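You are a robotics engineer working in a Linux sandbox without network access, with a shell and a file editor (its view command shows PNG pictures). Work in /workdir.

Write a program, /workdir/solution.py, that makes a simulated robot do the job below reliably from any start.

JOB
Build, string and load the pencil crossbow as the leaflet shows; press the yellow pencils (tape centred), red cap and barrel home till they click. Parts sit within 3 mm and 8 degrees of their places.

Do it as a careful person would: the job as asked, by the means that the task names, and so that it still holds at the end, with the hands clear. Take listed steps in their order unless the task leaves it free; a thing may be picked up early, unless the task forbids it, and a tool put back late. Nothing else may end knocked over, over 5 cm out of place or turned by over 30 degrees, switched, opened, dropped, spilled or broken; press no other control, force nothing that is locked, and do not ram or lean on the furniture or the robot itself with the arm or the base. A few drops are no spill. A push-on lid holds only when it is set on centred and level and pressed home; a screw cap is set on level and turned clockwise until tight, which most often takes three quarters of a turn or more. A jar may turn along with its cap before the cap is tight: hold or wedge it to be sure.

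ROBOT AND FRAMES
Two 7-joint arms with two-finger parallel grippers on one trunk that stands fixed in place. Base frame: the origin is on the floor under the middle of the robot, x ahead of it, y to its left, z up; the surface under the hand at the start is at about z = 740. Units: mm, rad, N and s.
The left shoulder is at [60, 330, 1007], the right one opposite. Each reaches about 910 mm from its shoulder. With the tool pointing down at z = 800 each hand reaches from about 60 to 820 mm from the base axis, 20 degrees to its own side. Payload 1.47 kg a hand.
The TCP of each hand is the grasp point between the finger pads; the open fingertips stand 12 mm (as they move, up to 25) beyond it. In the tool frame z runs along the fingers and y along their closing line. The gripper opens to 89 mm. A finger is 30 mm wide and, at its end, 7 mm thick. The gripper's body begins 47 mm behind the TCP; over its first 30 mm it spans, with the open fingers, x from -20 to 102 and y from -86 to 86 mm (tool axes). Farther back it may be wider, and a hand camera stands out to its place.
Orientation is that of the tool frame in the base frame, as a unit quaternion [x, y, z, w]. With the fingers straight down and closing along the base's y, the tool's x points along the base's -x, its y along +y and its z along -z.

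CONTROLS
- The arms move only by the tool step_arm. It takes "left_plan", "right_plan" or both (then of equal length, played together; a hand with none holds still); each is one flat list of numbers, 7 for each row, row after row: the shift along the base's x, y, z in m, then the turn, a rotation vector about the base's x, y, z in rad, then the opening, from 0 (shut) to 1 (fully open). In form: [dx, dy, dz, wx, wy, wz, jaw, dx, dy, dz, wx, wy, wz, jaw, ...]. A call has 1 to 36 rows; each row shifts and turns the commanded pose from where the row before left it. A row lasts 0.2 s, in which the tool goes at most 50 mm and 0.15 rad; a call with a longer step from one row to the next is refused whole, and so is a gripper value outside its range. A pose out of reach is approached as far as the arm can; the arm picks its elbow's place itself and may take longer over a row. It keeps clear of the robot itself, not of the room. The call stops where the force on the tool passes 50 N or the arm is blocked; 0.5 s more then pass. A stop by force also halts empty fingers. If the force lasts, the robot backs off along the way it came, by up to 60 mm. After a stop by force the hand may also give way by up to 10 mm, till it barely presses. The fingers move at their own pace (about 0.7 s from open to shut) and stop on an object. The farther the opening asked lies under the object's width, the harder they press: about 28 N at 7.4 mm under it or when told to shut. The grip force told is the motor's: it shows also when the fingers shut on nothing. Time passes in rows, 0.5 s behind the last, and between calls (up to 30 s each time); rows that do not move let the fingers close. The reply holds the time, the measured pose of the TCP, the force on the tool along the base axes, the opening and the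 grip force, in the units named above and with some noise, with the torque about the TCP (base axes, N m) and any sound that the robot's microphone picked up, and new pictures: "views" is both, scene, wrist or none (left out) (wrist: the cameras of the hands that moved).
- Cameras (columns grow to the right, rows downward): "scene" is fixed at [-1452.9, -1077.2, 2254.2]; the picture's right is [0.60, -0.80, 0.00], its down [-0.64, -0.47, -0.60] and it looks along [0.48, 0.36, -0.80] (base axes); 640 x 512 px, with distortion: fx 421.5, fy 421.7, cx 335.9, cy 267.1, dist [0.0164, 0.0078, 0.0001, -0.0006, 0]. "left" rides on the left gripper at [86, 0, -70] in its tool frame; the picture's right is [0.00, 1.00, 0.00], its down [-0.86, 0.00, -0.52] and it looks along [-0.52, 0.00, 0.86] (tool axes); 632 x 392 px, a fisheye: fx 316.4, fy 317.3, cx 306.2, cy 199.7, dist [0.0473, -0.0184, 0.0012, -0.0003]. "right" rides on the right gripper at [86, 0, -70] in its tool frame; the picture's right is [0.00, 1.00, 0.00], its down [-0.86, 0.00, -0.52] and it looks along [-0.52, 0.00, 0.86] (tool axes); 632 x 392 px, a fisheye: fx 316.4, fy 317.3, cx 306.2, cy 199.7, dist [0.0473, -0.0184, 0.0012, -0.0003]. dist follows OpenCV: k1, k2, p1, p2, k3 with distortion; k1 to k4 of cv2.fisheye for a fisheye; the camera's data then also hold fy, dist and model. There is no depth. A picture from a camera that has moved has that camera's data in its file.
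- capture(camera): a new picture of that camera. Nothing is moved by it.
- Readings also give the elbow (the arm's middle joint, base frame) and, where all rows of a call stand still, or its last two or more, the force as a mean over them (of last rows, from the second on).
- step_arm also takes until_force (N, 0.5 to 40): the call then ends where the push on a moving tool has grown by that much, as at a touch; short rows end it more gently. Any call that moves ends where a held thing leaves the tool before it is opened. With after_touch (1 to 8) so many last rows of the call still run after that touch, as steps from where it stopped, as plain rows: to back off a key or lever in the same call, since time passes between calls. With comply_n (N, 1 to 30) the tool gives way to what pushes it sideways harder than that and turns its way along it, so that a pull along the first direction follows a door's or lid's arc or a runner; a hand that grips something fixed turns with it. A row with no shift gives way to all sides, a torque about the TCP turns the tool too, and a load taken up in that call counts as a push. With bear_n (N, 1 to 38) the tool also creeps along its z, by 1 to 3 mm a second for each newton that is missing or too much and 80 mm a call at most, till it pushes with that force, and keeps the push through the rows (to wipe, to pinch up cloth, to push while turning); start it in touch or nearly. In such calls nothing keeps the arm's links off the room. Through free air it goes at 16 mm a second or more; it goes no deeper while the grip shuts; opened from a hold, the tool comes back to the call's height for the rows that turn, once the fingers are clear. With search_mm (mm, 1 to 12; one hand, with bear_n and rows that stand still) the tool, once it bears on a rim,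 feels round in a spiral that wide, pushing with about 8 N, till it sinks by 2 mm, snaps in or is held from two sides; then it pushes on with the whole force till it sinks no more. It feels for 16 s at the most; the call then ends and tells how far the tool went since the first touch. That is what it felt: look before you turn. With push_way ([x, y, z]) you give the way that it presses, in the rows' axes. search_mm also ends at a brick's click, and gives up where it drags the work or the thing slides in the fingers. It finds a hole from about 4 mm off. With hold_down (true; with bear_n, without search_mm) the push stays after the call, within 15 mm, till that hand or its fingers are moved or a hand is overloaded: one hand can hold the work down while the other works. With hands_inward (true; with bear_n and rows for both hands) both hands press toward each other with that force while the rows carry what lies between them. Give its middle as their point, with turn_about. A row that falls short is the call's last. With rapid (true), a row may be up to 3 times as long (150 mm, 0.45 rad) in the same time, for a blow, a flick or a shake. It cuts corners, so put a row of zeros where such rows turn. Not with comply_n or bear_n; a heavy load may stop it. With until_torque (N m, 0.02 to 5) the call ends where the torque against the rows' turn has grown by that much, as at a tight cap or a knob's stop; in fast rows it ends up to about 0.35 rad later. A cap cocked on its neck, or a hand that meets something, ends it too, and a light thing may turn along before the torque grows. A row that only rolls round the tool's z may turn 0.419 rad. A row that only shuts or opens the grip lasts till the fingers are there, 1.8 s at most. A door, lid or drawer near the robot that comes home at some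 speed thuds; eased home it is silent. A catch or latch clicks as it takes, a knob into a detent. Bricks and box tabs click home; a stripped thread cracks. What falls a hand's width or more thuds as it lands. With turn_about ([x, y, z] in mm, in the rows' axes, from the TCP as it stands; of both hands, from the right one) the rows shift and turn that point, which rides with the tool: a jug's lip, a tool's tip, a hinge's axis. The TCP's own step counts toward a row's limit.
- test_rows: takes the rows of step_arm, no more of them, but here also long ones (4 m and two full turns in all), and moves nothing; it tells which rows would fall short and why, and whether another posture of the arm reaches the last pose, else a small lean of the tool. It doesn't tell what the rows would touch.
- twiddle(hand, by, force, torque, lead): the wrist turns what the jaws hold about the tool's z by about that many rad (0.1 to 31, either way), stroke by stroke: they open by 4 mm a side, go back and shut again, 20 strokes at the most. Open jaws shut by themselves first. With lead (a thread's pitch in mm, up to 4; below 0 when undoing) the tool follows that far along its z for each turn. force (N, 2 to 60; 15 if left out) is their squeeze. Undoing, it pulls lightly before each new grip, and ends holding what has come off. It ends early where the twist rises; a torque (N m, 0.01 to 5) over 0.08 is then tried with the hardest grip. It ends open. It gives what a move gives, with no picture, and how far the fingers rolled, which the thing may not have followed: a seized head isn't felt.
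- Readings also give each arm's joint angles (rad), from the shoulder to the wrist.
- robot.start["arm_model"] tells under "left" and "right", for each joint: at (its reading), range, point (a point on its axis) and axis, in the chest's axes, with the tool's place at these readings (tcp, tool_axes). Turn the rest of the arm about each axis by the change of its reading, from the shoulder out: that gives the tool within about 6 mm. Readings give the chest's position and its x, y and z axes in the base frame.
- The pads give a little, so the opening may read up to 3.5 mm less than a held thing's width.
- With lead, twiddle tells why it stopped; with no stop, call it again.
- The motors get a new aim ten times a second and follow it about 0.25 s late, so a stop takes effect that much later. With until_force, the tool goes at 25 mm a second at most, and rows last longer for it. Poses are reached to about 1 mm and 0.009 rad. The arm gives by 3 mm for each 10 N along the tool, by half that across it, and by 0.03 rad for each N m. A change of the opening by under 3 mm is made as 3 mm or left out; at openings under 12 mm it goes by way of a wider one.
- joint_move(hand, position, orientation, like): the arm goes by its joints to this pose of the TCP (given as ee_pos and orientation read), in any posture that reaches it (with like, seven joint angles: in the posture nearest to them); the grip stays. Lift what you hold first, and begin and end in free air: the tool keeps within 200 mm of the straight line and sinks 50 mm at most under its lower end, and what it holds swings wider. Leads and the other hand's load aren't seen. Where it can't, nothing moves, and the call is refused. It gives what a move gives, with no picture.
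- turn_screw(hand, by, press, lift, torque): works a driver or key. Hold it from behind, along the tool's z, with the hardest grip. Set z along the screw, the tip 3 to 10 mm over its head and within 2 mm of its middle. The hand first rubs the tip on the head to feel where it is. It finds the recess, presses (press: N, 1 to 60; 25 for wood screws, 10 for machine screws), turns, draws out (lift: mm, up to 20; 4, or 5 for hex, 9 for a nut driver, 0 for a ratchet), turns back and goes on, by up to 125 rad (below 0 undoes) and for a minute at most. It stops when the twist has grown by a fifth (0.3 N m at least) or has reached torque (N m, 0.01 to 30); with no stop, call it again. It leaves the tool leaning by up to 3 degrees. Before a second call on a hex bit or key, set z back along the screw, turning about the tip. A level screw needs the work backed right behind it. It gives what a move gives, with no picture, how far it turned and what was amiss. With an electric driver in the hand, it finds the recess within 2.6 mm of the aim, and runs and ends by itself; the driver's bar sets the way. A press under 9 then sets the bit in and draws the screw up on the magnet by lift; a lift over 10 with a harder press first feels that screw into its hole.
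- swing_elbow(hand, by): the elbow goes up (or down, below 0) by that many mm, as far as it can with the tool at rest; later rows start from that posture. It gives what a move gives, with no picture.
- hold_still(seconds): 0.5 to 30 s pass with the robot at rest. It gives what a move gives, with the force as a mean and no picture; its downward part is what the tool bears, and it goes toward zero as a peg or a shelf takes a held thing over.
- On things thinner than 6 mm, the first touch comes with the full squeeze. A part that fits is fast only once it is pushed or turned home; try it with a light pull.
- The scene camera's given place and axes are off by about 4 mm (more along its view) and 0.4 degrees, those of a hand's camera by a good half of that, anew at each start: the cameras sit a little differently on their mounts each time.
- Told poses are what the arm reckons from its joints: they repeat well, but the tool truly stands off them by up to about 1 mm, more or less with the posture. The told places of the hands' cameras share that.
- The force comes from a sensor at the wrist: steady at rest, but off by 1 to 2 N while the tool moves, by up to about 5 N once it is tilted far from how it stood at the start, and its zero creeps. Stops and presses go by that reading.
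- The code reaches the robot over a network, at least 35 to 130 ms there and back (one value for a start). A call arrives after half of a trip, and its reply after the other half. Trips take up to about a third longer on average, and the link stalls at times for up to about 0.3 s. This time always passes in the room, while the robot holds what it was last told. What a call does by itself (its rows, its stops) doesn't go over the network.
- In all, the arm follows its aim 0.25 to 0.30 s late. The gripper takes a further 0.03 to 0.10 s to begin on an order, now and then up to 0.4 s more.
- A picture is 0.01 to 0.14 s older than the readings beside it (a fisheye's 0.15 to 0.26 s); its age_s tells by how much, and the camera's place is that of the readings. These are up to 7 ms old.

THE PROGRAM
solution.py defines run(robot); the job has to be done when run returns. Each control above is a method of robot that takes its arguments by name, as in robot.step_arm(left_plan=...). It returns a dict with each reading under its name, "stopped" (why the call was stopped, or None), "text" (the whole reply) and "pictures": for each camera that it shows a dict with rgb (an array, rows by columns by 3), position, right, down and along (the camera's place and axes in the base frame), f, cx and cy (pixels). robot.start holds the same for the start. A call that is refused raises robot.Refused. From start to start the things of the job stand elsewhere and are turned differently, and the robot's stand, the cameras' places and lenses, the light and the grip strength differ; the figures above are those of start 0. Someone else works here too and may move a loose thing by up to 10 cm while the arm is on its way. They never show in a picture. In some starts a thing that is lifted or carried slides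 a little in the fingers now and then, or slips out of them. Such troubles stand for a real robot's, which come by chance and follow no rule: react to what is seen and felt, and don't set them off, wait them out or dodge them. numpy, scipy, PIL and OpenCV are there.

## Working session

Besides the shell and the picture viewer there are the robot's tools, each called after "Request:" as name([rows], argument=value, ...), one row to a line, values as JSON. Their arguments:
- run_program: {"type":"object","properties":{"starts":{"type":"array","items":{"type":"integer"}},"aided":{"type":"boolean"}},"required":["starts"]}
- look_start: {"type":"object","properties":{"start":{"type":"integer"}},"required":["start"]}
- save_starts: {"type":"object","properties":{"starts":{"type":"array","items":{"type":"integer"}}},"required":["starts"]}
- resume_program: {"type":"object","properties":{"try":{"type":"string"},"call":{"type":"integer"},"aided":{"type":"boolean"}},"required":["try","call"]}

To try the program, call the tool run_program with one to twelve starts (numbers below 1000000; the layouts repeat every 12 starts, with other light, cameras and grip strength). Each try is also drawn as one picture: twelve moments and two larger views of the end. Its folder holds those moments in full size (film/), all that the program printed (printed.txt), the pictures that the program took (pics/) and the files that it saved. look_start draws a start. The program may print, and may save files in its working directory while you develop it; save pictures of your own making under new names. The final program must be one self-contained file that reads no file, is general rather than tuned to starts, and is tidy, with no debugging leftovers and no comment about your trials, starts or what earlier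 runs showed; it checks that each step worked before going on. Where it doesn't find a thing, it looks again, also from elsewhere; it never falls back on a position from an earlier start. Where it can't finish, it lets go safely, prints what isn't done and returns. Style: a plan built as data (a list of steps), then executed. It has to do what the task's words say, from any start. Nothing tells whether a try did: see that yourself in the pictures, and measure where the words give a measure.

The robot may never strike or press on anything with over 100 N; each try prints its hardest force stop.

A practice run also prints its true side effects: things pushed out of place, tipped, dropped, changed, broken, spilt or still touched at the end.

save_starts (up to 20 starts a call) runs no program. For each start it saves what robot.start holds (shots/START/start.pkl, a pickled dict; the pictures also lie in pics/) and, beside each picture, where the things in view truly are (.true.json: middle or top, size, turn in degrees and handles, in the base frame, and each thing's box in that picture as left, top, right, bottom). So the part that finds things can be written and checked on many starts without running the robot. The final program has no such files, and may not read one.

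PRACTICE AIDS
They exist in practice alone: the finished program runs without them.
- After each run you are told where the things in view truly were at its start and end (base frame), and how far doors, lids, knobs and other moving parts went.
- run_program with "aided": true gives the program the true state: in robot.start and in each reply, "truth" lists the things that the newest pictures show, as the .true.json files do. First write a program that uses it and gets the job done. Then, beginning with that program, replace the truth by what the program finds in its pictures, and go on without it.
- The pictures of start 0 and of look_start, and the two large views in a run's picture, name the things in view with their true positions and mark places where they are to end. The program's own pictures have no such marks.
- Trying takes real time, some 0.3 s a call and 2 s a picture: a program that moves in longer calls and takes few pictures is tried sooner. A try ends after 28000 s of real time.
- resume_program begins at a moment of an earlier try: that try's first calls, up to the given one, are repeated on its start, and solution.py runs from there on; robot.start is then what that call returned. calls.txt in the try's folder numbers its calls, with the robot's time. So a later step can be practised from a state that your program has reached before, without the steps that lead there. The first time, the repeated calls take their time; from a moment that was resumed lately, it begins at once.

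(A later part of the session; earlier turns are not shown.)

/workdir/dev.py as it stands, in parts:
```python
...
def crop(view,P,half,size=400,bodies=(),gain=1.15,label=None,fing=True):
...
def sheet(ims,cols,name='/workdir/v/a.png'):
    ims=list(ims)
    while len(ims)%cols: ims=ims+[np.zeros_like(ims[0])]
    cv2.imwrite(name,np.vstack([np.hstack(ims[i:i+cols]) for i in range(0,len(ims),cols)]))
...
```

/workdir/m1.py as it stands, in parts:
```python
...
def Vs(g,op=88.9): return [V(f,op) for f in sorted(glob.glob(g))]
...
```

```bash
cd /workdir; cat dev.py m1.py m2.py lib0.py; cat shots/0/pics/000_scene.true.json | head -c 6000
```

```text
import sys,glob,os,pickle,json,inspect,time
import numpy as np
np.set_printoptions(suppress=True,precision=2,linewidth=170)
for _f in sorted(glob.glob('/workdir/src/*.py')):
    exec(compile(open(_f).read(),_f,'exec'),globals())
from scipy.optimize import least_squares
def ld(f): return np.load(f,allow_pickle=True).item()
def defaults(f): return {k:v.default for k,v in inspect.signature(f).parameters.items()}
def crop(view,P,half,size=400,bodies=(),gain=1.15,label=None,fing=True):
    P=np.array(P,float); C=view.camera(); o=C[:3,3]; z=P-o; D=np.linalg.norm(z); z/=D
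    x=-C[:3,0]; x=unit(x-z*(x@z)); y=np.cross(z,x)
    g=(np.arange(size)-(size-1)/2)/(size/2)*half
    u,v=np.meshgrid(g,g); m=view.project(P+u[...,None]*x+v[...,None]*y).astype(np.float32)
    im=cv2.remap(np.ascontiguousarray(view.rgb[:,:,::-1]),m[...,0],m[...,1],cv2.INTER_CUBIC)
    im=np.clip(255*(im/255.)**0.8*gain,0,255).astype(np.uint8)
    others=list(bodies)+([Body(fingers(view.opening),np.eye(4),hand=view.hand)] if fing else [])
    for k,b in enumerate(bodies):
        if b.seen_at(view) is None: continue
        idx,_=visible_edges(view,b,others); d=apply(b.seen_at(view),b.shape.points[idx])-o; d=d*(D/(d@z))[:,None]
        for p in np.stack([d@x,d@y],-1)/half*(size/2)+(size-1)/2:
            if abs(p).max()<5000: cv2.circle(im,(int(p[0]*4),int(p[1]*4)),4,[(255,255,0),(255,0,255),(0,255,255),(0,255,0)][k%4],-1,cv2.LINE_AA,2)
    if label is not None: cv2.putText(im,str(label),(5,18),0,0.55,(0,0,255),2)
    return im
def sheet(ims,cols,name='/workdir/v/a.png'):
    ims=list(ims)
    while len(ims)%cols: ims=ims+[np.zeros_like(ims[0])]
    cv2.imwrite(name,np.vstack([np.hstack(ims[i:i+cols]) for i in range(0,len(ims),cols)]))
def fitdims(fn,par,free,groups,reaches=(3,2,1.5),spacing=1,screens=(),wprior=0.3):
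    """groups: list of (body, views); the body's shape is replaced"""
    par=dict(par)
    for reach in reaches:
        sh=Shape(fn(**par),spacing); obs=[]
        for b,vs in groups:
            b.shape=sh
            for v in vs:
                m=measure(v,b,[b]+list(screens)+list(getattr(b,'screens',[])),reach)
                if m: obs.append((groups.index((b,vs)),v,sh.source[m[0]],m[1],m[2],m[3]*m[4]))
        G=len(groups); N=len(obs)
        def res(x):
            p=dict(par); p.update(zip(free,x[6*G+3*N:])); V=np.vstack(fn(**p)); out=[]
            for i,(gi,v,s,u,n,q) in enumerate(obs):
                b=groups[gi][0]; T=b.seen_at(v)@nudged(np.eye(4),x[6*gi:6*gi+6]*[1,1,1,.03,.03,.03]*(b.spread is not None))
                a,c=V[s[:,0].astype(int)],V[s[:,1].astype(int)]
                out.append(((v.project(apply(T,a+(c-a)*s[:,2:])+x[6*G+3*i:6*G+3*i+3]*(b.hand is None))-u)*n).sum(1)*np.sqrt(q))
            return np.r_[np.concatenate(out),x[:6*G]*.05,x[6*G:6*G+3*N]*2,wprior*(x[6*G+3*N:]-x0[6*G+3*N:])]
        x0=np.r_[np.zeros(6*G+3*N),[par[k] for k in free]]
        r=least_squares(res,x0,loss='cauchy',f_scale=max(.4,reach/5),max_nfev=10); x=r.x
        for gi,(b,vs) in enumerate(groups): b.T=b.T@nudged(np.eye(4),x[6*gi:6*gi+6]*[1,1,1,.03,.03,.03]*(b.spread is not None))
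        par.update(zip(free,x[6*G+3*N:]))
    print(fn.__name__,'med',np.median(np.abs(r.fun)).round(3),{k:round(float(v),2) for k,v in par.items()})
    for b,vs in groups: b.shape=Shape(fn(**par),spacing)
    return par
from dev import *
import dev
def fingershape(gap=89,end=12.2,w=16,t=7,pad=1.5,ln=45,r=3,pw=15,pe=1):
    g=gap/2
    plate=np.array([[s*x,y,z] for x,z in [(w,end-ln),(w,end-r),(w-r,end)] for s in(-1,1) for y in (g+pad,g+t)])
    p=np.array([[s*x,y,z] for x,z in [(pw,end-ln+pe),(pw,end-pe-r),(pw-r,end-pe)] for s in(-1,1) for y in (g,g+pad)])
    return mirrored([plate,p],1)
FS={}
dev.fingers=lambda o: FS.setdefault(round(o),None) or FS.__setitem__(round(o),Shape(fingershape(o,np.interp(o,[0,13,22,31,45,67,89],[24.6,25.3,25.1,25,23.4,19.5,12.2])))) or FS[round(o)]
dev.colour_map=lambda v,c:None
def jig(base=24,pw=18.5,pin_=14.4,pc=15.4,pz=50.4,pd=3.9,cx=11.85,cy0=30.3,cy1=38.1,cz=50.8,ki=8.5,kz=55,kt=57.8,ktx=10.5,bx0=24.8,bx1=56.1,by=8.9,bz=65.6,rx0=-91.4,rx1=-81.7,ry=12.4,rz=57.9,ri=8.8,rt=63.4,fx0=-165,fx1=75,fy=87.5):
    P=[box(fx0,fx1,-fy,fy,0,base),box(-pw,pw,-pw,pw,base,pz-pd),box(bx0,bx1,-by,by,base,bz),box(rx0,rx1,-ry,ry,base,rz)]
    wall=np.array([[x,y,z] for x,z in [(pin_,pz-pd),(pw,pz-pd),(pw,pz),(pc,pz),(pin_,pz-(pc-pin_))] for y in (-pw,pw)])
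    P+=mirrored([wall],0)+mirrored([wall[:,[1,0,2]],box(-cx,cx,cy0,cy1,base,cz),box(rx0,rx1,ri,ry,rz,rt)],1)
    clip=np.array([[x,y,z] for x,z in [(ki,cz),(cx,cz),(cx,kt),(ktx,kt),(ki,kz)] for y in (cy0,cy1)])
    return P+mirrored(mirrored([clip],0),1)
st=pickle.load(open('shots/0/start.pkl','rb'))
def toolof(d,h): return pose(Rotation.from_quat(d[h+'_orientation']).as_matrix(),d[h+'_ee_pos'])
M={h:Mount(toolof(st,h),st['pictures'][h]) for h in HANDS}
for h in HANDS: M[h].told=shift(85.7,0,-70)@turn(EY,-31.14)@turn(EZ,90)
def V(f,op=88.9):
    c=ld(f); v=View(c['hand'],M[c['hand']],c,c['pose'][0],op); v.raw=c; return v
def Vs(g,op=88.9): return [V(f,op) for f in sorted(glob.glob(g))]
if __name__=='__main__':
    vs=Vs('runs/005_start0/v_jig*')+Vs('runs/005_start0/v_rest*')+Vs('runs/007_start0/v_rjig*')
    par=defaults(jig)
    b=Body(Shape(jig()),shift(391,184,740)@turn(EZ,-94)@shift(45),[30,30,.3,.001,.001,.5])
    t=time.time(); fit([b],vs,(10,8,6,4,3,2,2),calibrate=True); print(time.time()-t,b.score)
    for it in range(2):
        par=fitdims(jig,par,[k for k in par if k not in('fx0','fx1','fy')],[(b,vs)],reaches=(2,),spacing=1.5)
        fit([b],vs,(2,2,1.5),calibrate=True)
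    print(b.T,b.score)
    for h in HANDS: print(h,M[h].error*([1]*3+[100]*4+[1]*5),np.std([v.error for v in vs if v.hand==h],0)*([1]*3+[100]*3))
    pickle.dump({h:M[h].error for h in HANDS},open('cal0.pkl','wb'))
    sv=[View(h,M[h],st['pictures'][h],st[h+'_ee_pos'],88.9) for h in HANDS]
    gs=[(Body(None,np.eye(4),[1]*6,hand=v.hand),[v]+[w for w in vs if w.hand==v.hand][:6]) for v in sv]
    p=fitdims(fingershape,defaults(fingershape),['t','pad','r','pe','w','pw'],gs,reaches=(5,3,2,1.5))
    for g in gs: print(twist_between(np.eye(4),g[0].T)*([1]*3+[100]*3))
    sheet([crop(g[1][k],apply(g[1][k].tool(),[0,s*48,0]),30,400,[g[0]],fing=False,gain=2) for g in gs for k,s in ((1,1),(1,-1),(3,1))],3)
else:
    for h,e in pickle.load(open('cal0.pkl','rb')).items(): M[h].error=e
from m1 import *
def tube(x0,x1,w,h,iw,ih,c,c0=None):
    c0=c if c0 is None else c0
    def wall(a,ia,b): return np.array([[x,s*b,z] for x,z in [(x0,a),(x1,a),(x1,ia+c),(x1-c,ia),(x0+c0,ia),(x0,ia+c0)] for s in(-1,1)])
    return mirrored([wall(h,ih,w)],2)+mirrored([wall(w,iw,h)[:,[0,2,1]]],1)
def band(l=7,w=11,h=6,iw=8.6,ih=3.9,c=1): return tube(-l,l,w,h,iw,ih,c)
def saddle(w=14,t=4.5,pi=9,h=20): return [box(-w,w,-w,w,0,t)]+mirrored(mirrored([box(pi,w,pi,w,t,h)],0),1)
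def cap(w=17,wy=17,t=9,x1=55,ay=7.5,az=5.5,c0=9,c1=21,d0=43,ci=4.2,co=7,cz=16,s0=6,si=3,sk=14.5,se=9,sx=14.5):
    return [box(-w,w,-wy,wy,az,t),box(w,x1,-ay,ay,az,t)]+mirrored([box(-w,w,sk,wy,0,az),box(c0,c1,ci,co,t,cz),box(d0,x1,ci,co,t,cz),box(s0,c0,si,co,t,cz)]+mirrored([box(sx,w,se,sk,0,az)],0),1)
def tip(x0=-11.5,x1=11.5,w=11.5,h=6.6,iw=8.6,ih=3.9,c=1,xe=-8.5,px=-5.7,pr=2.7,pt=22,rr=4,r0=18.7,r1=20.7):
    U=turn(EY,-90)
    return tube(x0,x1,w,h,iw,ih,c,0.01)+[box(x0,xe,-iw,iw,-ih,ih),apply(shift(px)@U,rod([(h,pr),(pt,pr)])),apply(shift(px)@U,rod([(r0,rr),(r1,rr)]))]
def prism(xz,y): return np.array([[x,s*y,z] for x,z in xz for s in (-1,1)],float)
def peg(l=12,w=11,h=6,iw=8.6,ih=3.9,c=1,x0=-44,x1=28,y=4.7,zm=13.7,zt=20.5,ze=18.5,xs=16,zj=18,zj2=16,xj=24,xp=-6,wl=6,wy=6,wt=22,wx=0,zt2=20.5):
    up=prism([(x0,zt2),(xp,zt),(xs,zt),(x1,zj),(x1,zj2),(xj,zm),(xp,zm),(x0,ze)],y); lo=up*[1,1,-1]+[0,0,2*zm]
    return tube(-l,l,w,h,iw,ih,c)+[up,lo,box(wx-wl,wx+wl,-wy,wy,h,wt)]
def held(tag,fn,G,op):
    out=[]
    for v in Vs(f'runs/007_start0/v_{tag}_*',0):
        p,R=v.raw['other']; tool=M['right'].true_tool(pose(R,p))
        f=Body(dev.fingers(op),tool,[1.5]*3+[.01]*3); b=Body(Shape(fn(),1),tool@G,[3]*3+[.1]*3)
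        b.screens=[f]; out.append((b,[v]))
    return out
def joint(gs,G):
    for b,vs in gs: fit([b,b.screens[0]],vs,(8,6,4,3,2),settle=False)
if __name__=='__main__':
    ims=[]
    # band
    b=Body(Shape(band(),1),shift(405,-88,755),LOOSE); vs=Vs('runs/005_start0/v_band*'); fit([b],vs); print(b.T[:3,3],b.score)
    gs=held('band',band,inverse(shift(405,-88,780)@DOWN)@shift(405,-88,754.5),21.5); joint(gs,None)
    fitdims(band,defaults(band),list(defaults(band)),[(b,vs)]+gs)
    ims+=[crop(g[1][0],g[0].T[:3,3],18,390,[g[0]]+g[0].screens) for g in gs[1:]]+[crop(vs[1],b.T[:3,3],18,390,[b])]
    b=Body(Shape(peg(),1),shift(334,-55,755)@turn(EZ,116)@shift(8),LOOSE); vs=Vs('runs/005_start0/v_peg*'); fit([b],vs); print(b.T[:3,3],b.score)
    gs=held('peg',peg,inverse(shift(*(np.array([334,-55,782])+turn(EZ,116)[:3,:3]@[8,0,0]))@turn(EZ,-64)@DOWN)@b.T,21.7); joint(gs,None)
    fitdims(peg,defaults(peg),list(defaults(peg)),[(b,vs)]+gs,reaches=(4,3,2,1.5))
    ims+=[crop(g[1][0],g[0].T[:3,3],36,390,[g[0]]+g[0].screens) for g in gs[::2]]+[crop(vs[i],[334,-55,763],40,390,[b]) for i in (1,3)]
    best=[]
    vs=Vs('runs/005_start0/v_cap*')
    for a in (-15,0,15):
      for c in (-15,0,15):
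        b=Body(Shape(cap(),1),shift(551,-160,754)@turn(EZ,111)@turn(EY,a)@turn(EX,c)@shift(-19,0,-8),LOOSE); fit([b],vs,(12,10,8,6,4,3,2),settle=False); best.append(b)
    b=max(best,key=lambda b:b.score); print(b.T,b.score)
    gs=held('cap',cap,inverse(shift(558,-178,776)@turn(EZ,-69)@DOWN)@b.T,27.7)
    g2=[]
    for g in gs:
        best=[]
        for k in range(12):
            c=Body(g[0].shape,g[0].T@nudged(np.eye(4),np.random.randn(6)*[2,2,2,.1,.1,.1]),LOOSE); c.screens=g[0].screens; fit([c],g[1],(12,8,6,4,3,2),screens=c.screens,settle=False); best.append(c)
        g2.append((max(best,key=lambda b:b.score),g[1])); print(g2[-1][0].score)
    gs=g2
    fitdims(cap,defaults(cap),list(defaults(cap)),[(b,vs)]+gs,reaches=(4,3,2,1.5))
    ims+=[crop(g[1][0],g[0].T[:3,3],36,390,[g[0]]+g[0].screens) for g in gs[1::2]]+[crop(vs[i],[551,-160,754],40,390,[b]) for i in (1,2)]
    b=Body(Shape(saddle(),1),shift(350,-267,740)@turn(EZ,-61),LOOSE); vs=Vs('runs/005_start0/v_saddle*'); fit([b],vs); print(b.T[:3,3],b.score)
    fitdims(saddle,defaults(saddle),list(defaults(saddle)),[(b,vs)]); ims+=[crop(vs[1],[350,-267,750],26,390,[b])]
    b=Body(Shape(tip(),1),shift(350,-7,755.5)@turn(EZ,191),LOOSE); vs=Vs('runs/005_start0/v_tip*')[:4]; fit([b],vs); print(b.T[:3,3],b.score)
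    b2=Body(b.shape,shift(333,24,751.5)@turn(EZ,106)@turn(EY,-90)@shift(0,0,-8),LOOSE)
    best=[]
    for k in range(4):
        c=Body(b.shape,shift(333,24,751.5)@turn(EZ,16+90*k)@turn(EY,-90)@shift(0,0,-8),LOOSE); fit([c],vs,(10,8,6,4,3,2),settle=False); best.append(c)
    b2=max(best,key=lambda b:b.score); print(b2.T,b2.score)
    fitdims(tip,defaults(tip),[k for k in defaults(tip) if k!='x0'],[(b,vs),(b2,vs)]); ims+=[crop(vs[i],[342,8,757],34,390,[b,b2]) for i in (0,1,3)]
    sheet(ims,4)
import numpy as np, cv2, os
from scipy.spatial.transform import Rotation as Rot
DOWN=Rot.from_quat([0,1,0,0]).as_matrix()
def rz(a): return Rot.from_euler('z',a,degrees=True).as_matrix()
def ry(a): return Rot.from_euler('y',a,degrees=True).as_matrix()
def rx(a): return Rot.from_euler('x',a,degrees=True).as_matrix()
class Bot:
    def __init__(s,robot):
        s.r=robot; s.last=robot.start; s.jaw={'left':1.,'right':1.}
    def pose(s,h):
        return np.array(s.last[h+'_ee_pos'],float),Rot.from_quat(s.last[h+'_orientation']).as_matrix()
    def go(s,h,p,R=None,jaw=None,step=40,**kw):
        p0,R0=s.pose(h)
        if R is None: R=R0
        if jaw is not None: s.jaw[h]=jaw
        d=np.array(p,float)-p0; w=Rot.from_matrix(R@R0.T).as_rotvec()
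        n=int(max(1,np.ceil(np.linalg.norm(d)/step),np.ceil(np.linalg.norm(w)/0.14)))
        rows=[list(d/n/1000)+list(w/n)+[s.jaw[h]]]*n
        for i in range(0,n,36):
            s.last=s.r.step_arm(**{h+'_plan':[float(x) for r in rows[i:i+36] for x in r]},**kw)
        p1,R1=s.pose(h)
        print('go',h,np.round(p,1),'err',np.round(p1-p,1),np.round(np.degrees(Rot.from_matrix(R1@R.T).as_rotvec()),2),s.last['stopped'],s.last[h+'_contact_force'],'t',s.last['clock'])
        return s.last
    def snap(s,h):
        r=s.r.capture(camera=h); return r['pictures'][h]
    def campose(s,h,cpos,R):
        return s.go(h,np.array(cpos)-R@np.array([86,0,-70.]),R)
    def view(s,h,P,yaw,tilt,dist,a=22,tag=''):
        R=rz(yaw)@ry(-tilt)@DOWN
        d=R@np.array([-np.sin(np.radians(a)),0,np.cos(np.radians(a))])
        s.campose(h,np.array(P,float)-dist*d,R)
        c=s.snap(h); s.n=getattr(s,'n',0)+1
        np.save(f'v_{tag}_{s.n:02d}.npy',dict(c,pose=s.pose(h),hand=h),allow_pickle=True)
        return c
    def up(s,h,z=900):
        p,R=s.pose(h); s.go(h,[p[0],p[1],z])
{"time_s": 0.0, "things": [{"name": "crossbow jig", "centre": [391.0, 184.0, 774.0], "size": [240.0, 175.0, 68.0], "yaw": -94.0, "tilt": 0, "foot_top_z": [740.0, 808.0], "box": [325, 100, 372, 132]}, {"name": "stock pencil", "centre": [384.0, 457.0, 765.0], "size": [175.0, 8.0, 7.0], "yaw": 2.0, "tilt": 0, "foot_top_z": [761.0, 768.0]}, {"name": "stock pencil", "centre": [385.0, 417.0, 765.0], "size": [175.0, 8.0, 7.0], "yaw": 2.0, "tilt": 0, "foot_top_z": [761.0, 768.0]}, {"name": "cross saddle", "centre": [350.0, -267.0, 750.0], "size": [28.0, 28.0, 20.0], "yaw": -61.0, "tilt": 0, "foot_top_z": [740.0, 760.0], "box": [405, 146, 411, 152]}, {"name": "wound band", "centre": [530.0, 202.0, 746.0], "size": [22.0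, 14.0, 12.0], "yaw": -32.0, "tilt": 0, "foot_top_z": [740.0, 752.0]}, {"name": "wound band", "centre": [405.0, -88.0, 755.0], "size": [22.0, 14.0, 12.0], "yaw": -90.0, "tilt": 0, "foot_top_z": [749.0, 761.0]}, {"name": "banded clothes peg", "centre": [334.0, -55.0, 763.0], "size": [72.0, 22.0, 28.0], "yaw": 116.0, "tilt": 0, "foot_top_z": [749.0, 777.0], "box": [368, 131, 382, 137]}, {"name": "string tip", "centre": [333.0, 24.0, 751.0], "size": [23.0, 23.0, 29.0], "yaw": 16.0, "tilt": 90, "foot_top_z": [740.0, 763.0]}, {"name": "string tip", "centre": [350.0, -7.0, 763.0], "size": [23.0, 23.0, 29.0], "yaw": 101.0, "tilt": 0, "foot_top_z": [749.0, 778.0]}, {"name": "eraser-tipped dart", "centre": [320.0, 375.0, 766.0], "size": [97.0, 12.0, 12.0], "yaw": -178.0, "tilt": 0, "foot_top_z": [760.0, 772.0]}, {"name": "taped pencil", "centre": [382.0, 537.0, 765.0], "size": [8.0, 175.0, 7.0], "yaw": -88.0, "tilt": 0, "foot_top_z": [761.0, 768.0]}, {"name": "taped pencil", "centre": [383.0, 497.0, 765.0], "size": [8.0, 175.0, 7.0], "yaw": -88.0, "tilt": 0, "foot_top_z": [761.0, 768.0], "box": [299, 90, 313, 101]}, {"name": "cross cap", "centre": [551.0, -160.0, 754.0], "size": [72.0, 34.0, 16.0], "yaw": 111.0, "tilt": 20, "foot_top_z": [740.0, 767.0]}, {"name": "short barrel", "centre": [446.0, 378.0, 765.0], "size": [80.0, 8.0, 8.0], "yaw": 2.0, "tilt": 14, "foot_top_z": [760.0, 770.0]}, {"name": "clip board", "centre": [400.0, -103.0, 750.0], "size": [220.0, 300.0, 19.0], "yaw": -90.0, "tilt": 0, "foot_top_z": [740.0, 759.0], "box": [358, 115, 418, 148]}, {"name": "bowstring", "centre": [327.0, 5.0, 753.0], "corners": [[305.0, 10.0, 750.0], [307.0, -9.0, 750.0], [352.0, -6.0, 775.0], [344.0, 16.0, 754.0]], "top_z": 775.0}]}
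```

```bash
cd /workdir; ls v; ls runs/*; cat t.py; cat show.py
```

```text
a.png
b.png
leaf0.png
leaf1.png
leaf2.png
m0.png
m0b.png
m1.png
m1b.png
panel1.png
panel10.png
panel11.png
panel12.png
panel2.png
panel3.png
panel4.png
panel5.png
panel6.png
panel7.png
panel8.png
panel9.png
runs/002_start0:
calls.txt
film
film.png
pics
printed.txt
solution.py

runs/003_start0:
calls.txt
film
film.png
pics
printed.txt
solution.py

runs/004_start0:
calls.txt
film
film.png
pics
printed.txt
solution.py

runs/005_start0:
calls.txt
film
film.png
pics
printed.txt
solution.py
v_band_44.npy
v_band_45.npy
v_band_46.npy
v_band_47.npy
v_band_48.npy
v_cap_39.npy
v_cap_40.npy
v_cap_41.npy
v_cap_42.npy
v_cap_43.npy
v_jig_01.npy
v_jig_02.npy
v_jig_03.npy
v_jig_04.npy
v_jig_05.npy
v_jig_06.npy
v_jig_07.npy
v_jig_08.npy
v_jig_09.npy
v_jig_10.npy
v_jig_11.npy
v_jig_12.npy
v_jig_13.npy
v_jig_14.npy
v_jig_15.npy
v_jig_16.npy
v_jig_17.npy
v_jig_18.npy
v_jig_19.npy
v_jig_20.npy
v_peg_49.npy
v_peg_50.npy
v_peg_51.npy
v_peg_52.npy
v_peg_53.npy
v_rack_25.npy
v_rack_26.npy
v_rack_27.npy
v_rack_28.npy
v_rack_29.npy
v_rack_30.npy
v_rack_31.npy
v_rack_32.npy
v_rack_33.npy
v_rest_21.npy
v_rest_22.npy
v_rest_23.npy
v_rest_24.npy
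v_saddle_34.npy
v_saddle_35.npy
v_saddle_36.npy
v_saddle_37.npy
v_saddle_38.npy
v_tip_54.npy
v_tip_55.npy
v_tip_56.npy
v_tip_57.npy
v_tip_58.npy

runs/007_start0:
calls.txt
film
film.png
pics
printed.txt
solution.py
v_band_10.npy
v_band_11.npy
v_band_12.npy
v_band_13.npy
v_cap_20.npy
v_cap_21.npy
v_cap_22.npy
v_cap_23.npy
v_grip_08.npy
v_grip_09.npy
v_ownband.npy
v_owncap.npy
v_ownpeg.npy
v_ownsaddle.npy
v_peg_14.npy
v_peg_15.npy
v_peg_16.npy
v_peg_17.npy
v_rjig_01.npy
v_rjig_02.npy
v_rjig_03.npy
v_rjig_04.npy
v_rjig_05.npy
v_rjig_06.npy
v_rjig_07.npy
v_saddle_18.npy
v_saddle_19.npy
import time
def run(robot):
    t0=time.time()
    b=Bot(robot)
    def save(tag):
        c=b.snap('left'); b.n=getattr(b,'n',0)+1
        np.save(f'v_{tag}_{b.n:02d}.npy',dict(c,pose=b.pose('left'),other=b.pose('right'),opening=b.last['right_opening'],hand='left'),allow_pickle=True)
    def jaw(h,j):
        b.jaw[h]=j; b.last=robot.step_arm(**{h+'_plan':[0,0,0,0,0,0,j]*3}); print('jaw',j,b.last[h+'_opening'],b.last[h+'_grip_force'])
    b.go('left',[400,450,1000])
    J=np.array([391,184,0.]); Rj=rz(-94)
    P=J+Rj@np.array([52,0,800.])
    for yaw,tilt,d in [(30,0,125),(30,40,140),(-4,0,200),(-50,0,125),(-50,40,140),(-110,0,150),(-150,0,125)]:
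        b.view('right',P,yaw,tilt,d,tag='rjig')
    b.up('right'); b.go('right',[450,-100,900],rz(-60)@DOWN)
    print('time',time.time()-t0,b.last['clock'])
    S=np.array([450,100,950.])
    def present(tag,rolls=(0,-90),grip=False):
        b.up('right',900); b.go('right',[450,-50,950],DOWN)
        for roll in rolls:
            R=rx(80)@rz(roll)@DOWN
            b.go('right',S-R@[0,0,22],R)
            if grip:
                b.view('left',S+[0,-70,0],0,0,260,a=25,tag=tag); continue
            for yaw,tilt,d in ((0,0,105),(-50,40,105)):
                R=rz(yaw)@ry(-tilt)@DOWN; a=np.radians(8)
                b.campose('left',S-d*R@np.array([-np.sin(a),0,np.cos(a)]),R); save(tag)
            b.go('left',[450,300,1050],DOWN)
        b.go('left',[450,350,1050],DOWN)
        b.go('right',[450,-50,950],DOWN)
    def pick(p,R,w,tag,**kw):
        p=np.array(p,float); tcp=p-R@[0,0,25]
        b.go('right',[tcp[0],tcp[1],880],R,jaw=(w+12)/89); b.go('right',tcp-R@[0,0,30]); b.go('right',tcp,step=10); jaw('right',0)
        np.save(f'v_own{tag}.npy',dict(b.snap('right'),pose=b.pose('right'),opening=b.last['right_opening'],hand='right'),allow_pickle=True)
        present(tag,**kw)
        b.go('right',[tcp[0],tcp[1],880],R); b.go('right',tcp+[0,0,.7],step=15); jaw('right',(w+12)/89); b.up('right',880)
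        print('time',time.time()-t0,b.last['clock'])
    jaw('left',0)
    jaw('right',0.25); present('grip',grip=True)
    pick([405,-88,755],DOWN,22,'band')
    pick([334,-55,757]+rz(116)@[8,0,0],rz(-64)@DOWN,22,'peg')
    pick([350,-267,746],rz(-61)@DOWN,28,'saddle',rolls=(0,))
    pick([558,-178,751],rz(-69)@DOWN,36,'cap')
import numpy as np, cv2, glob, sys
from cam import *
def ld(f): return np.load(f,allow_pickle=True).item()
def pin(c,P,half,size=500,up=None,gain=1.2):
    """virtual pinhole view at P; half = half width in mm at P"""
    P=np.array(P,float); o=np.array(c['position']); z=P-o; D=np.linalg.norm(z); z/=D
    x=-np.array(c['right']); x=x-z*(x@z); x/=np.linalg.norm(x); y=np.cross(z,x)
    g=(np.arange(size)-(size-1)/2)/(size/2)*half
    u,v=np.meshgrid(g,g); Q=P+u[...,None]*x+v[...,None]*y
    m=proj(c,Q).astype(np.float32)
    im=cv2.remap(np.ascontiguousarray(c['rgb'][:,:,::-1]),m[...,0],m[...,1],cv2.INTER_CUBIC)
    im=np.clip(255*(im/255.)**0.8*gain,0,255).astype(np.uint8)
    def to(X):
        X=np.asarray(X,float); d=X-o; d=d*(D/(d@z))[...,None]
        return np.stack([d@x,d@y],-1)/half*(size/2)+(size-1)/2
    def back(p):
        p=(np.asarray(p,float)-(size-1)/2)/(size/2)*half
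        return proj(c,P+p[0]*x+p[1]*y)
    return im,to,back
def sheet(ims,cols,name):
    while len(ims)%cols: ims=ims+[np.zeros_like(ims[0])]
    cv2.imwrite(name,np.vstack([np.hstack(ims[i:i+cols]) for i in range(0,len(ims),cols)]))
```

View /workdir/start0/pics/000_scene.png

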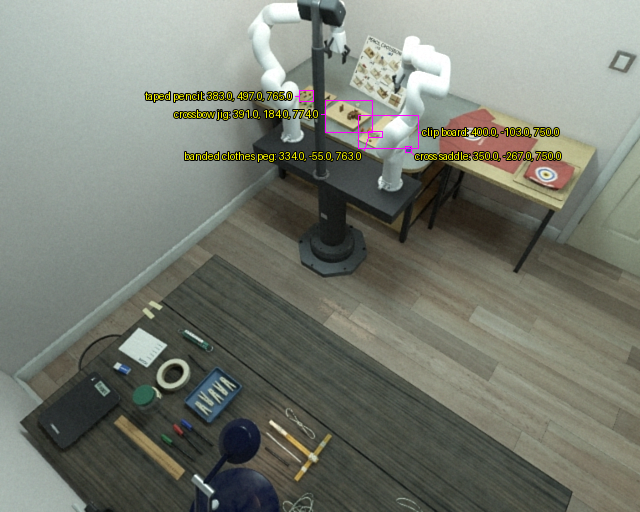

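View /workdir/v/a.png

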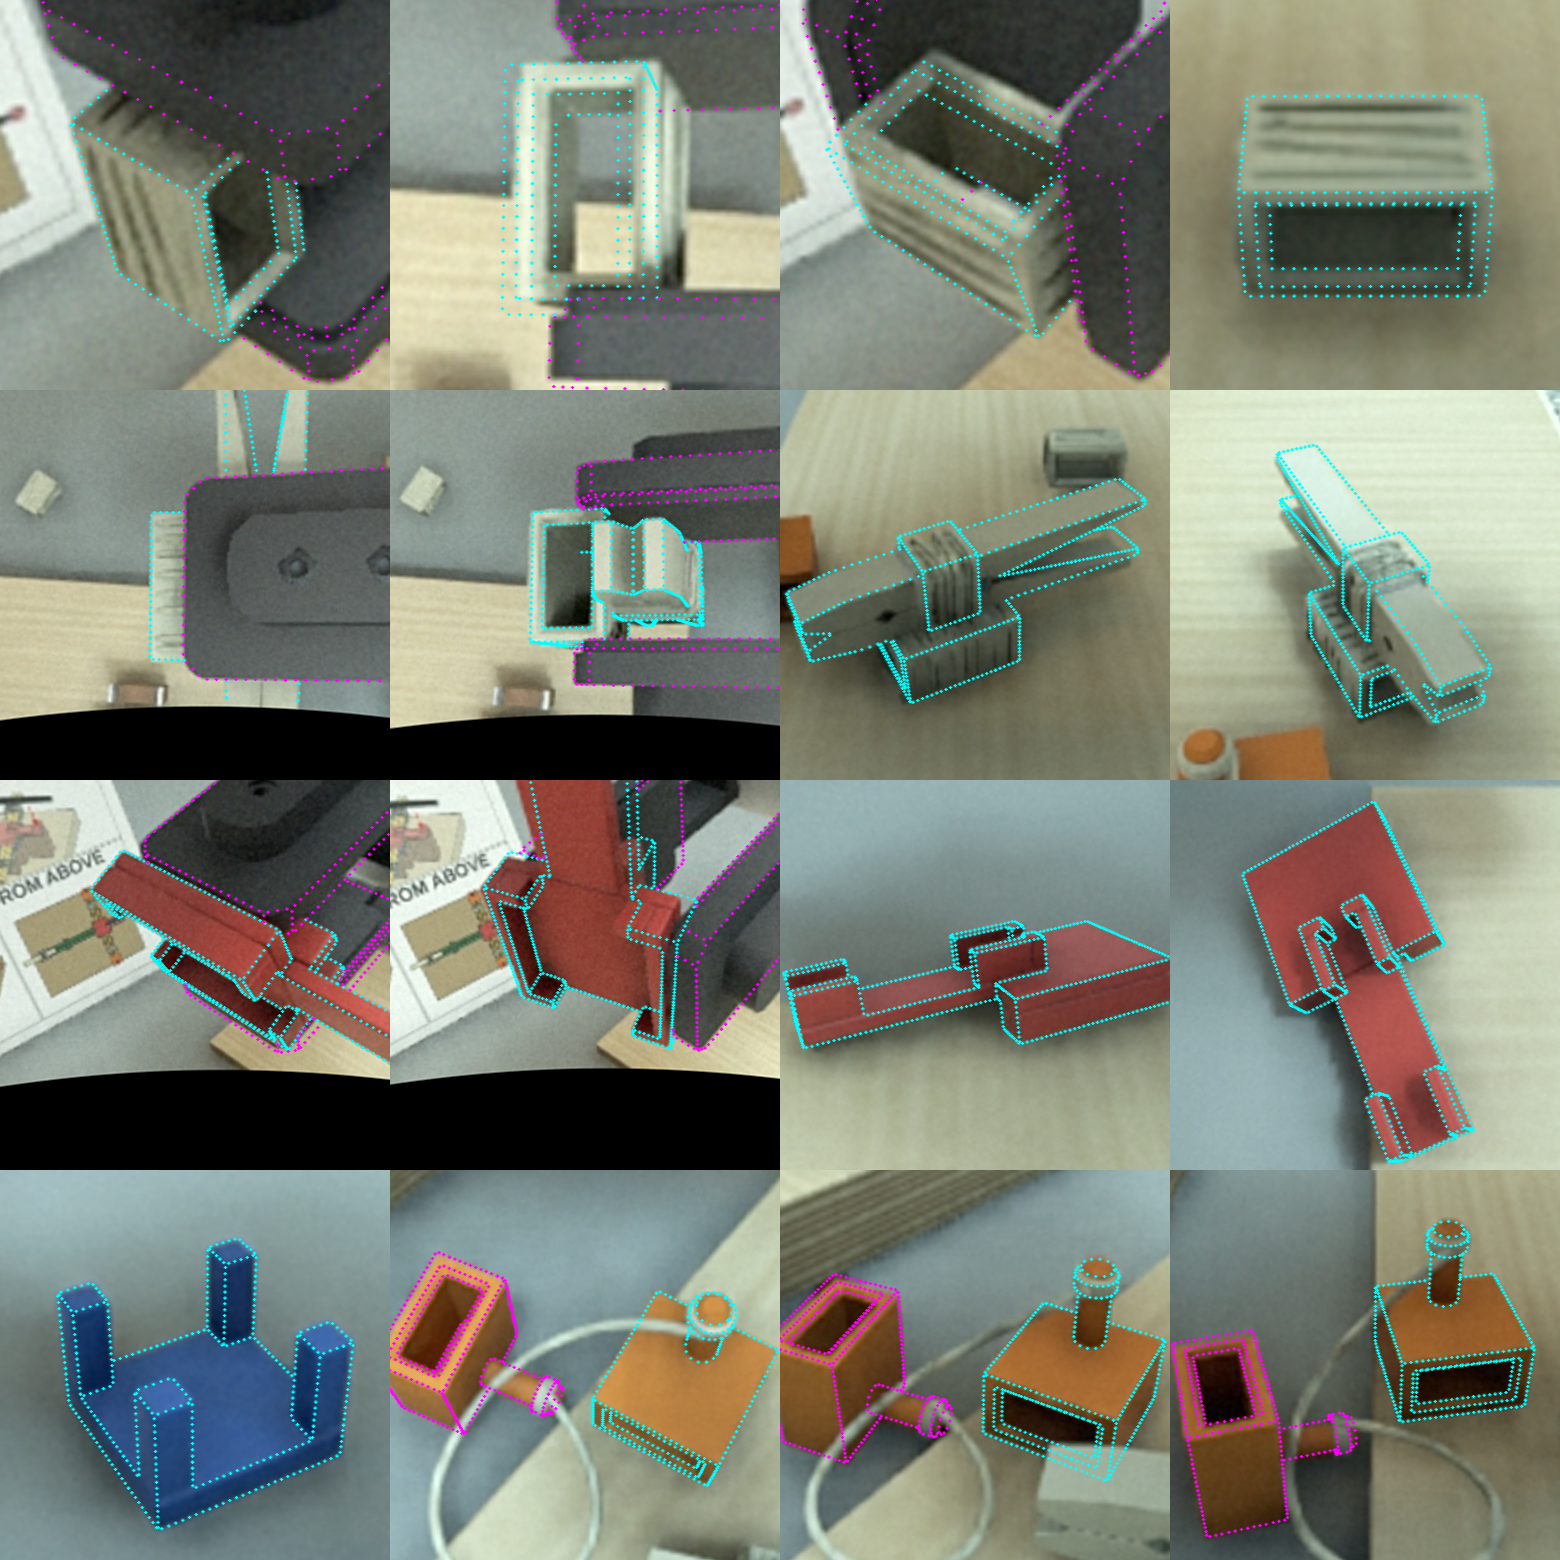

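```bash
cd /workdir; python -c "
import cv2,numpy as np
ims=[cv2.imread(f'v/panel{i}.png') for i in range(1,13)]
print([i.shape for i in ims])
ims=[cv2.resize(i,(520,int(520*ims[0].shape[0]/ims[0].shape[1]))) for i in ims]
cv2.imwrite('v/b.png',np.vstack([np.hstack(ims[i:i+3]) for i in range(0,12,3)]))
"
```

```text
[(700, 800, 3), (700, 800, 3), (700, 800, 3), (700, 800, 3), (700, 800, 3), (700, 800, 3), (700, 800, 3), (700, 800, 3), (700, 800, 3), (700, 800, 3), (700, 800, 3), (700, 800, 3)]
```

View /workdir/v/b.png

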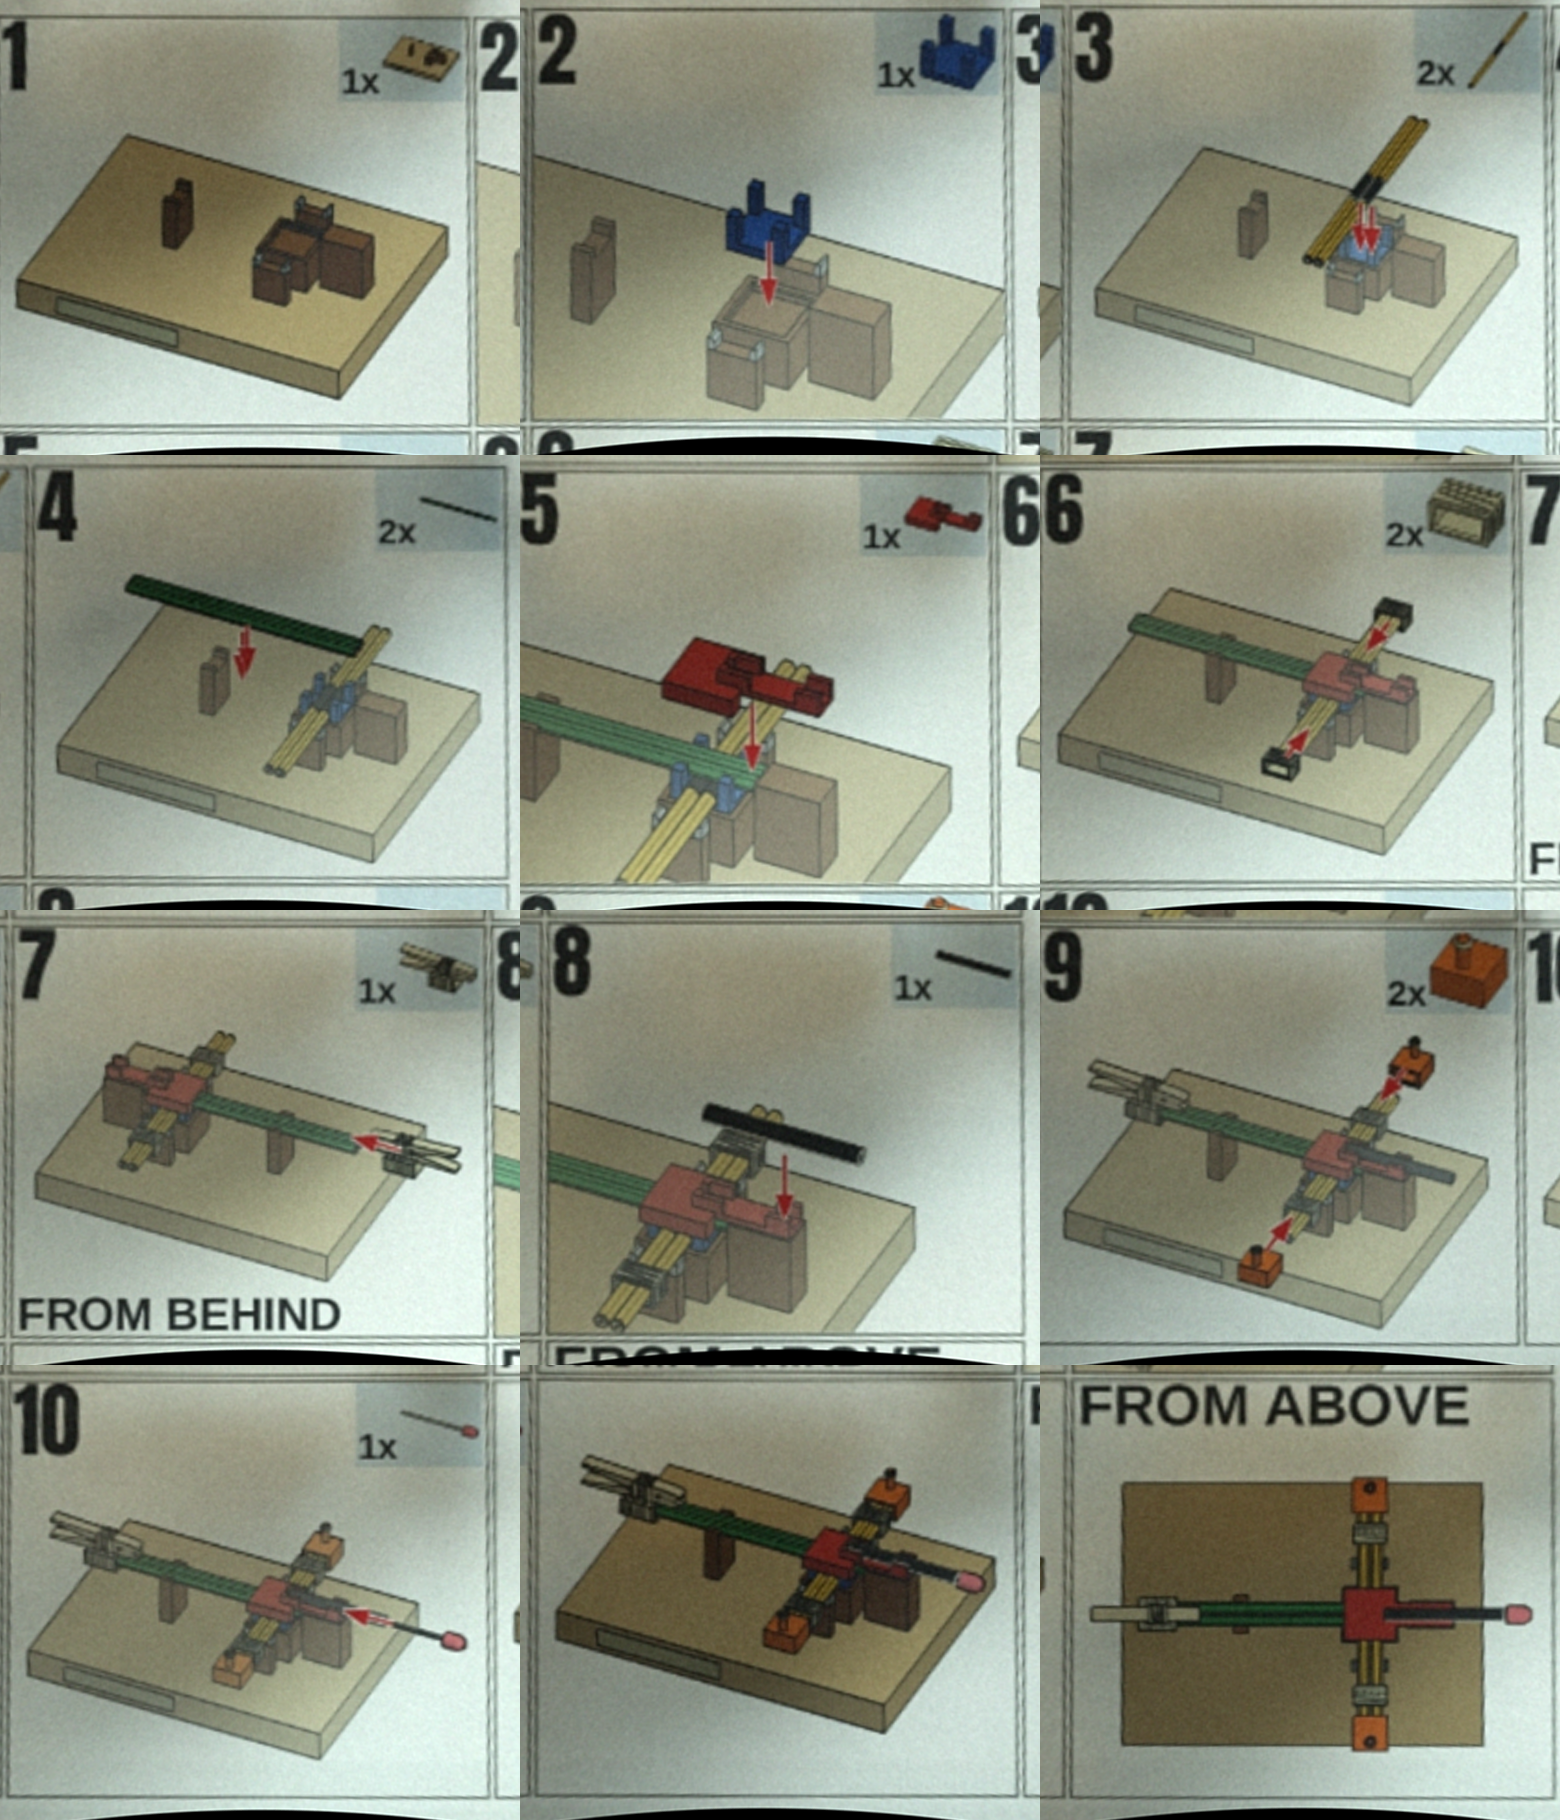

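View /workdir/v/m0.png

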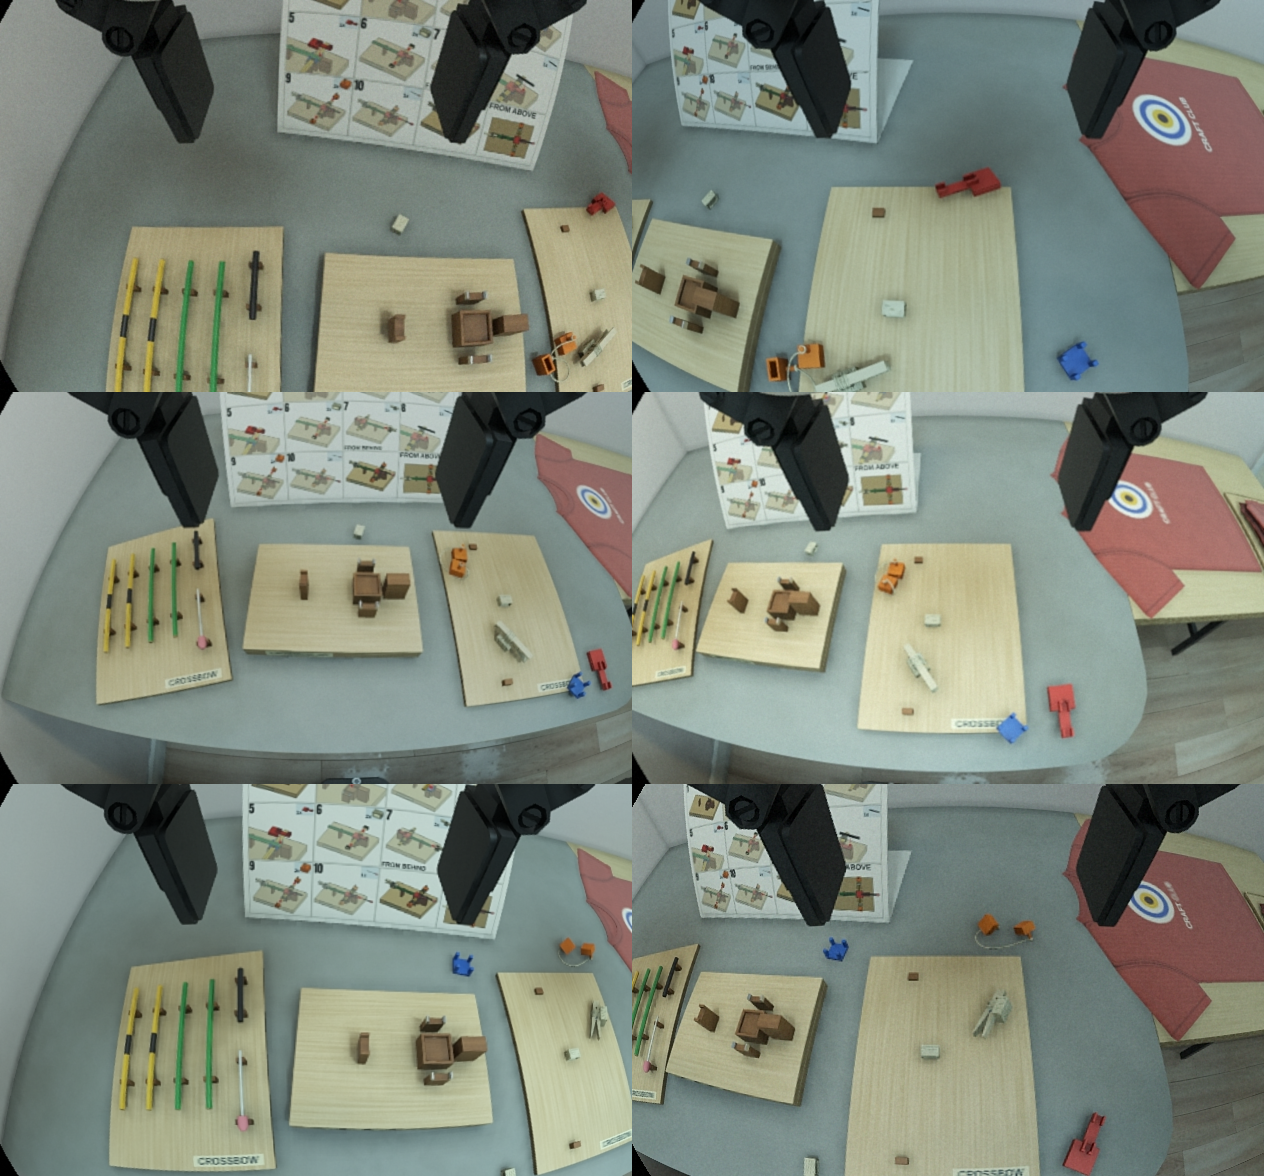

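```bash
cd /workdir; cat > q.py <<'E'
from m2 import *
vs=Vs('runs/005_start0/v_rack*')
ims=[crop(v,[446,378,765],55,520) for v in vs[:3]]+[crop(v,[320,375,766],60,520) for v in vs[3:6]]+[crop(v,[383,497,765],95,520) for v in vs[6:]]
sheet(ims,3)
for v in vs: print(v.eye())
E
python q.py
```

```text
[398.76 376.74 881.24]
[448.29 331.3  883.16]
[448.03 278.74 842.19]
[273.22 372.92 881.93]
[322.06 329.31 882.27]
[321.9  276.71 843.22]
[336.54 495.97 882.74]
[385.8  450.44 881.42]
[384.23 397.19 842.75]
```

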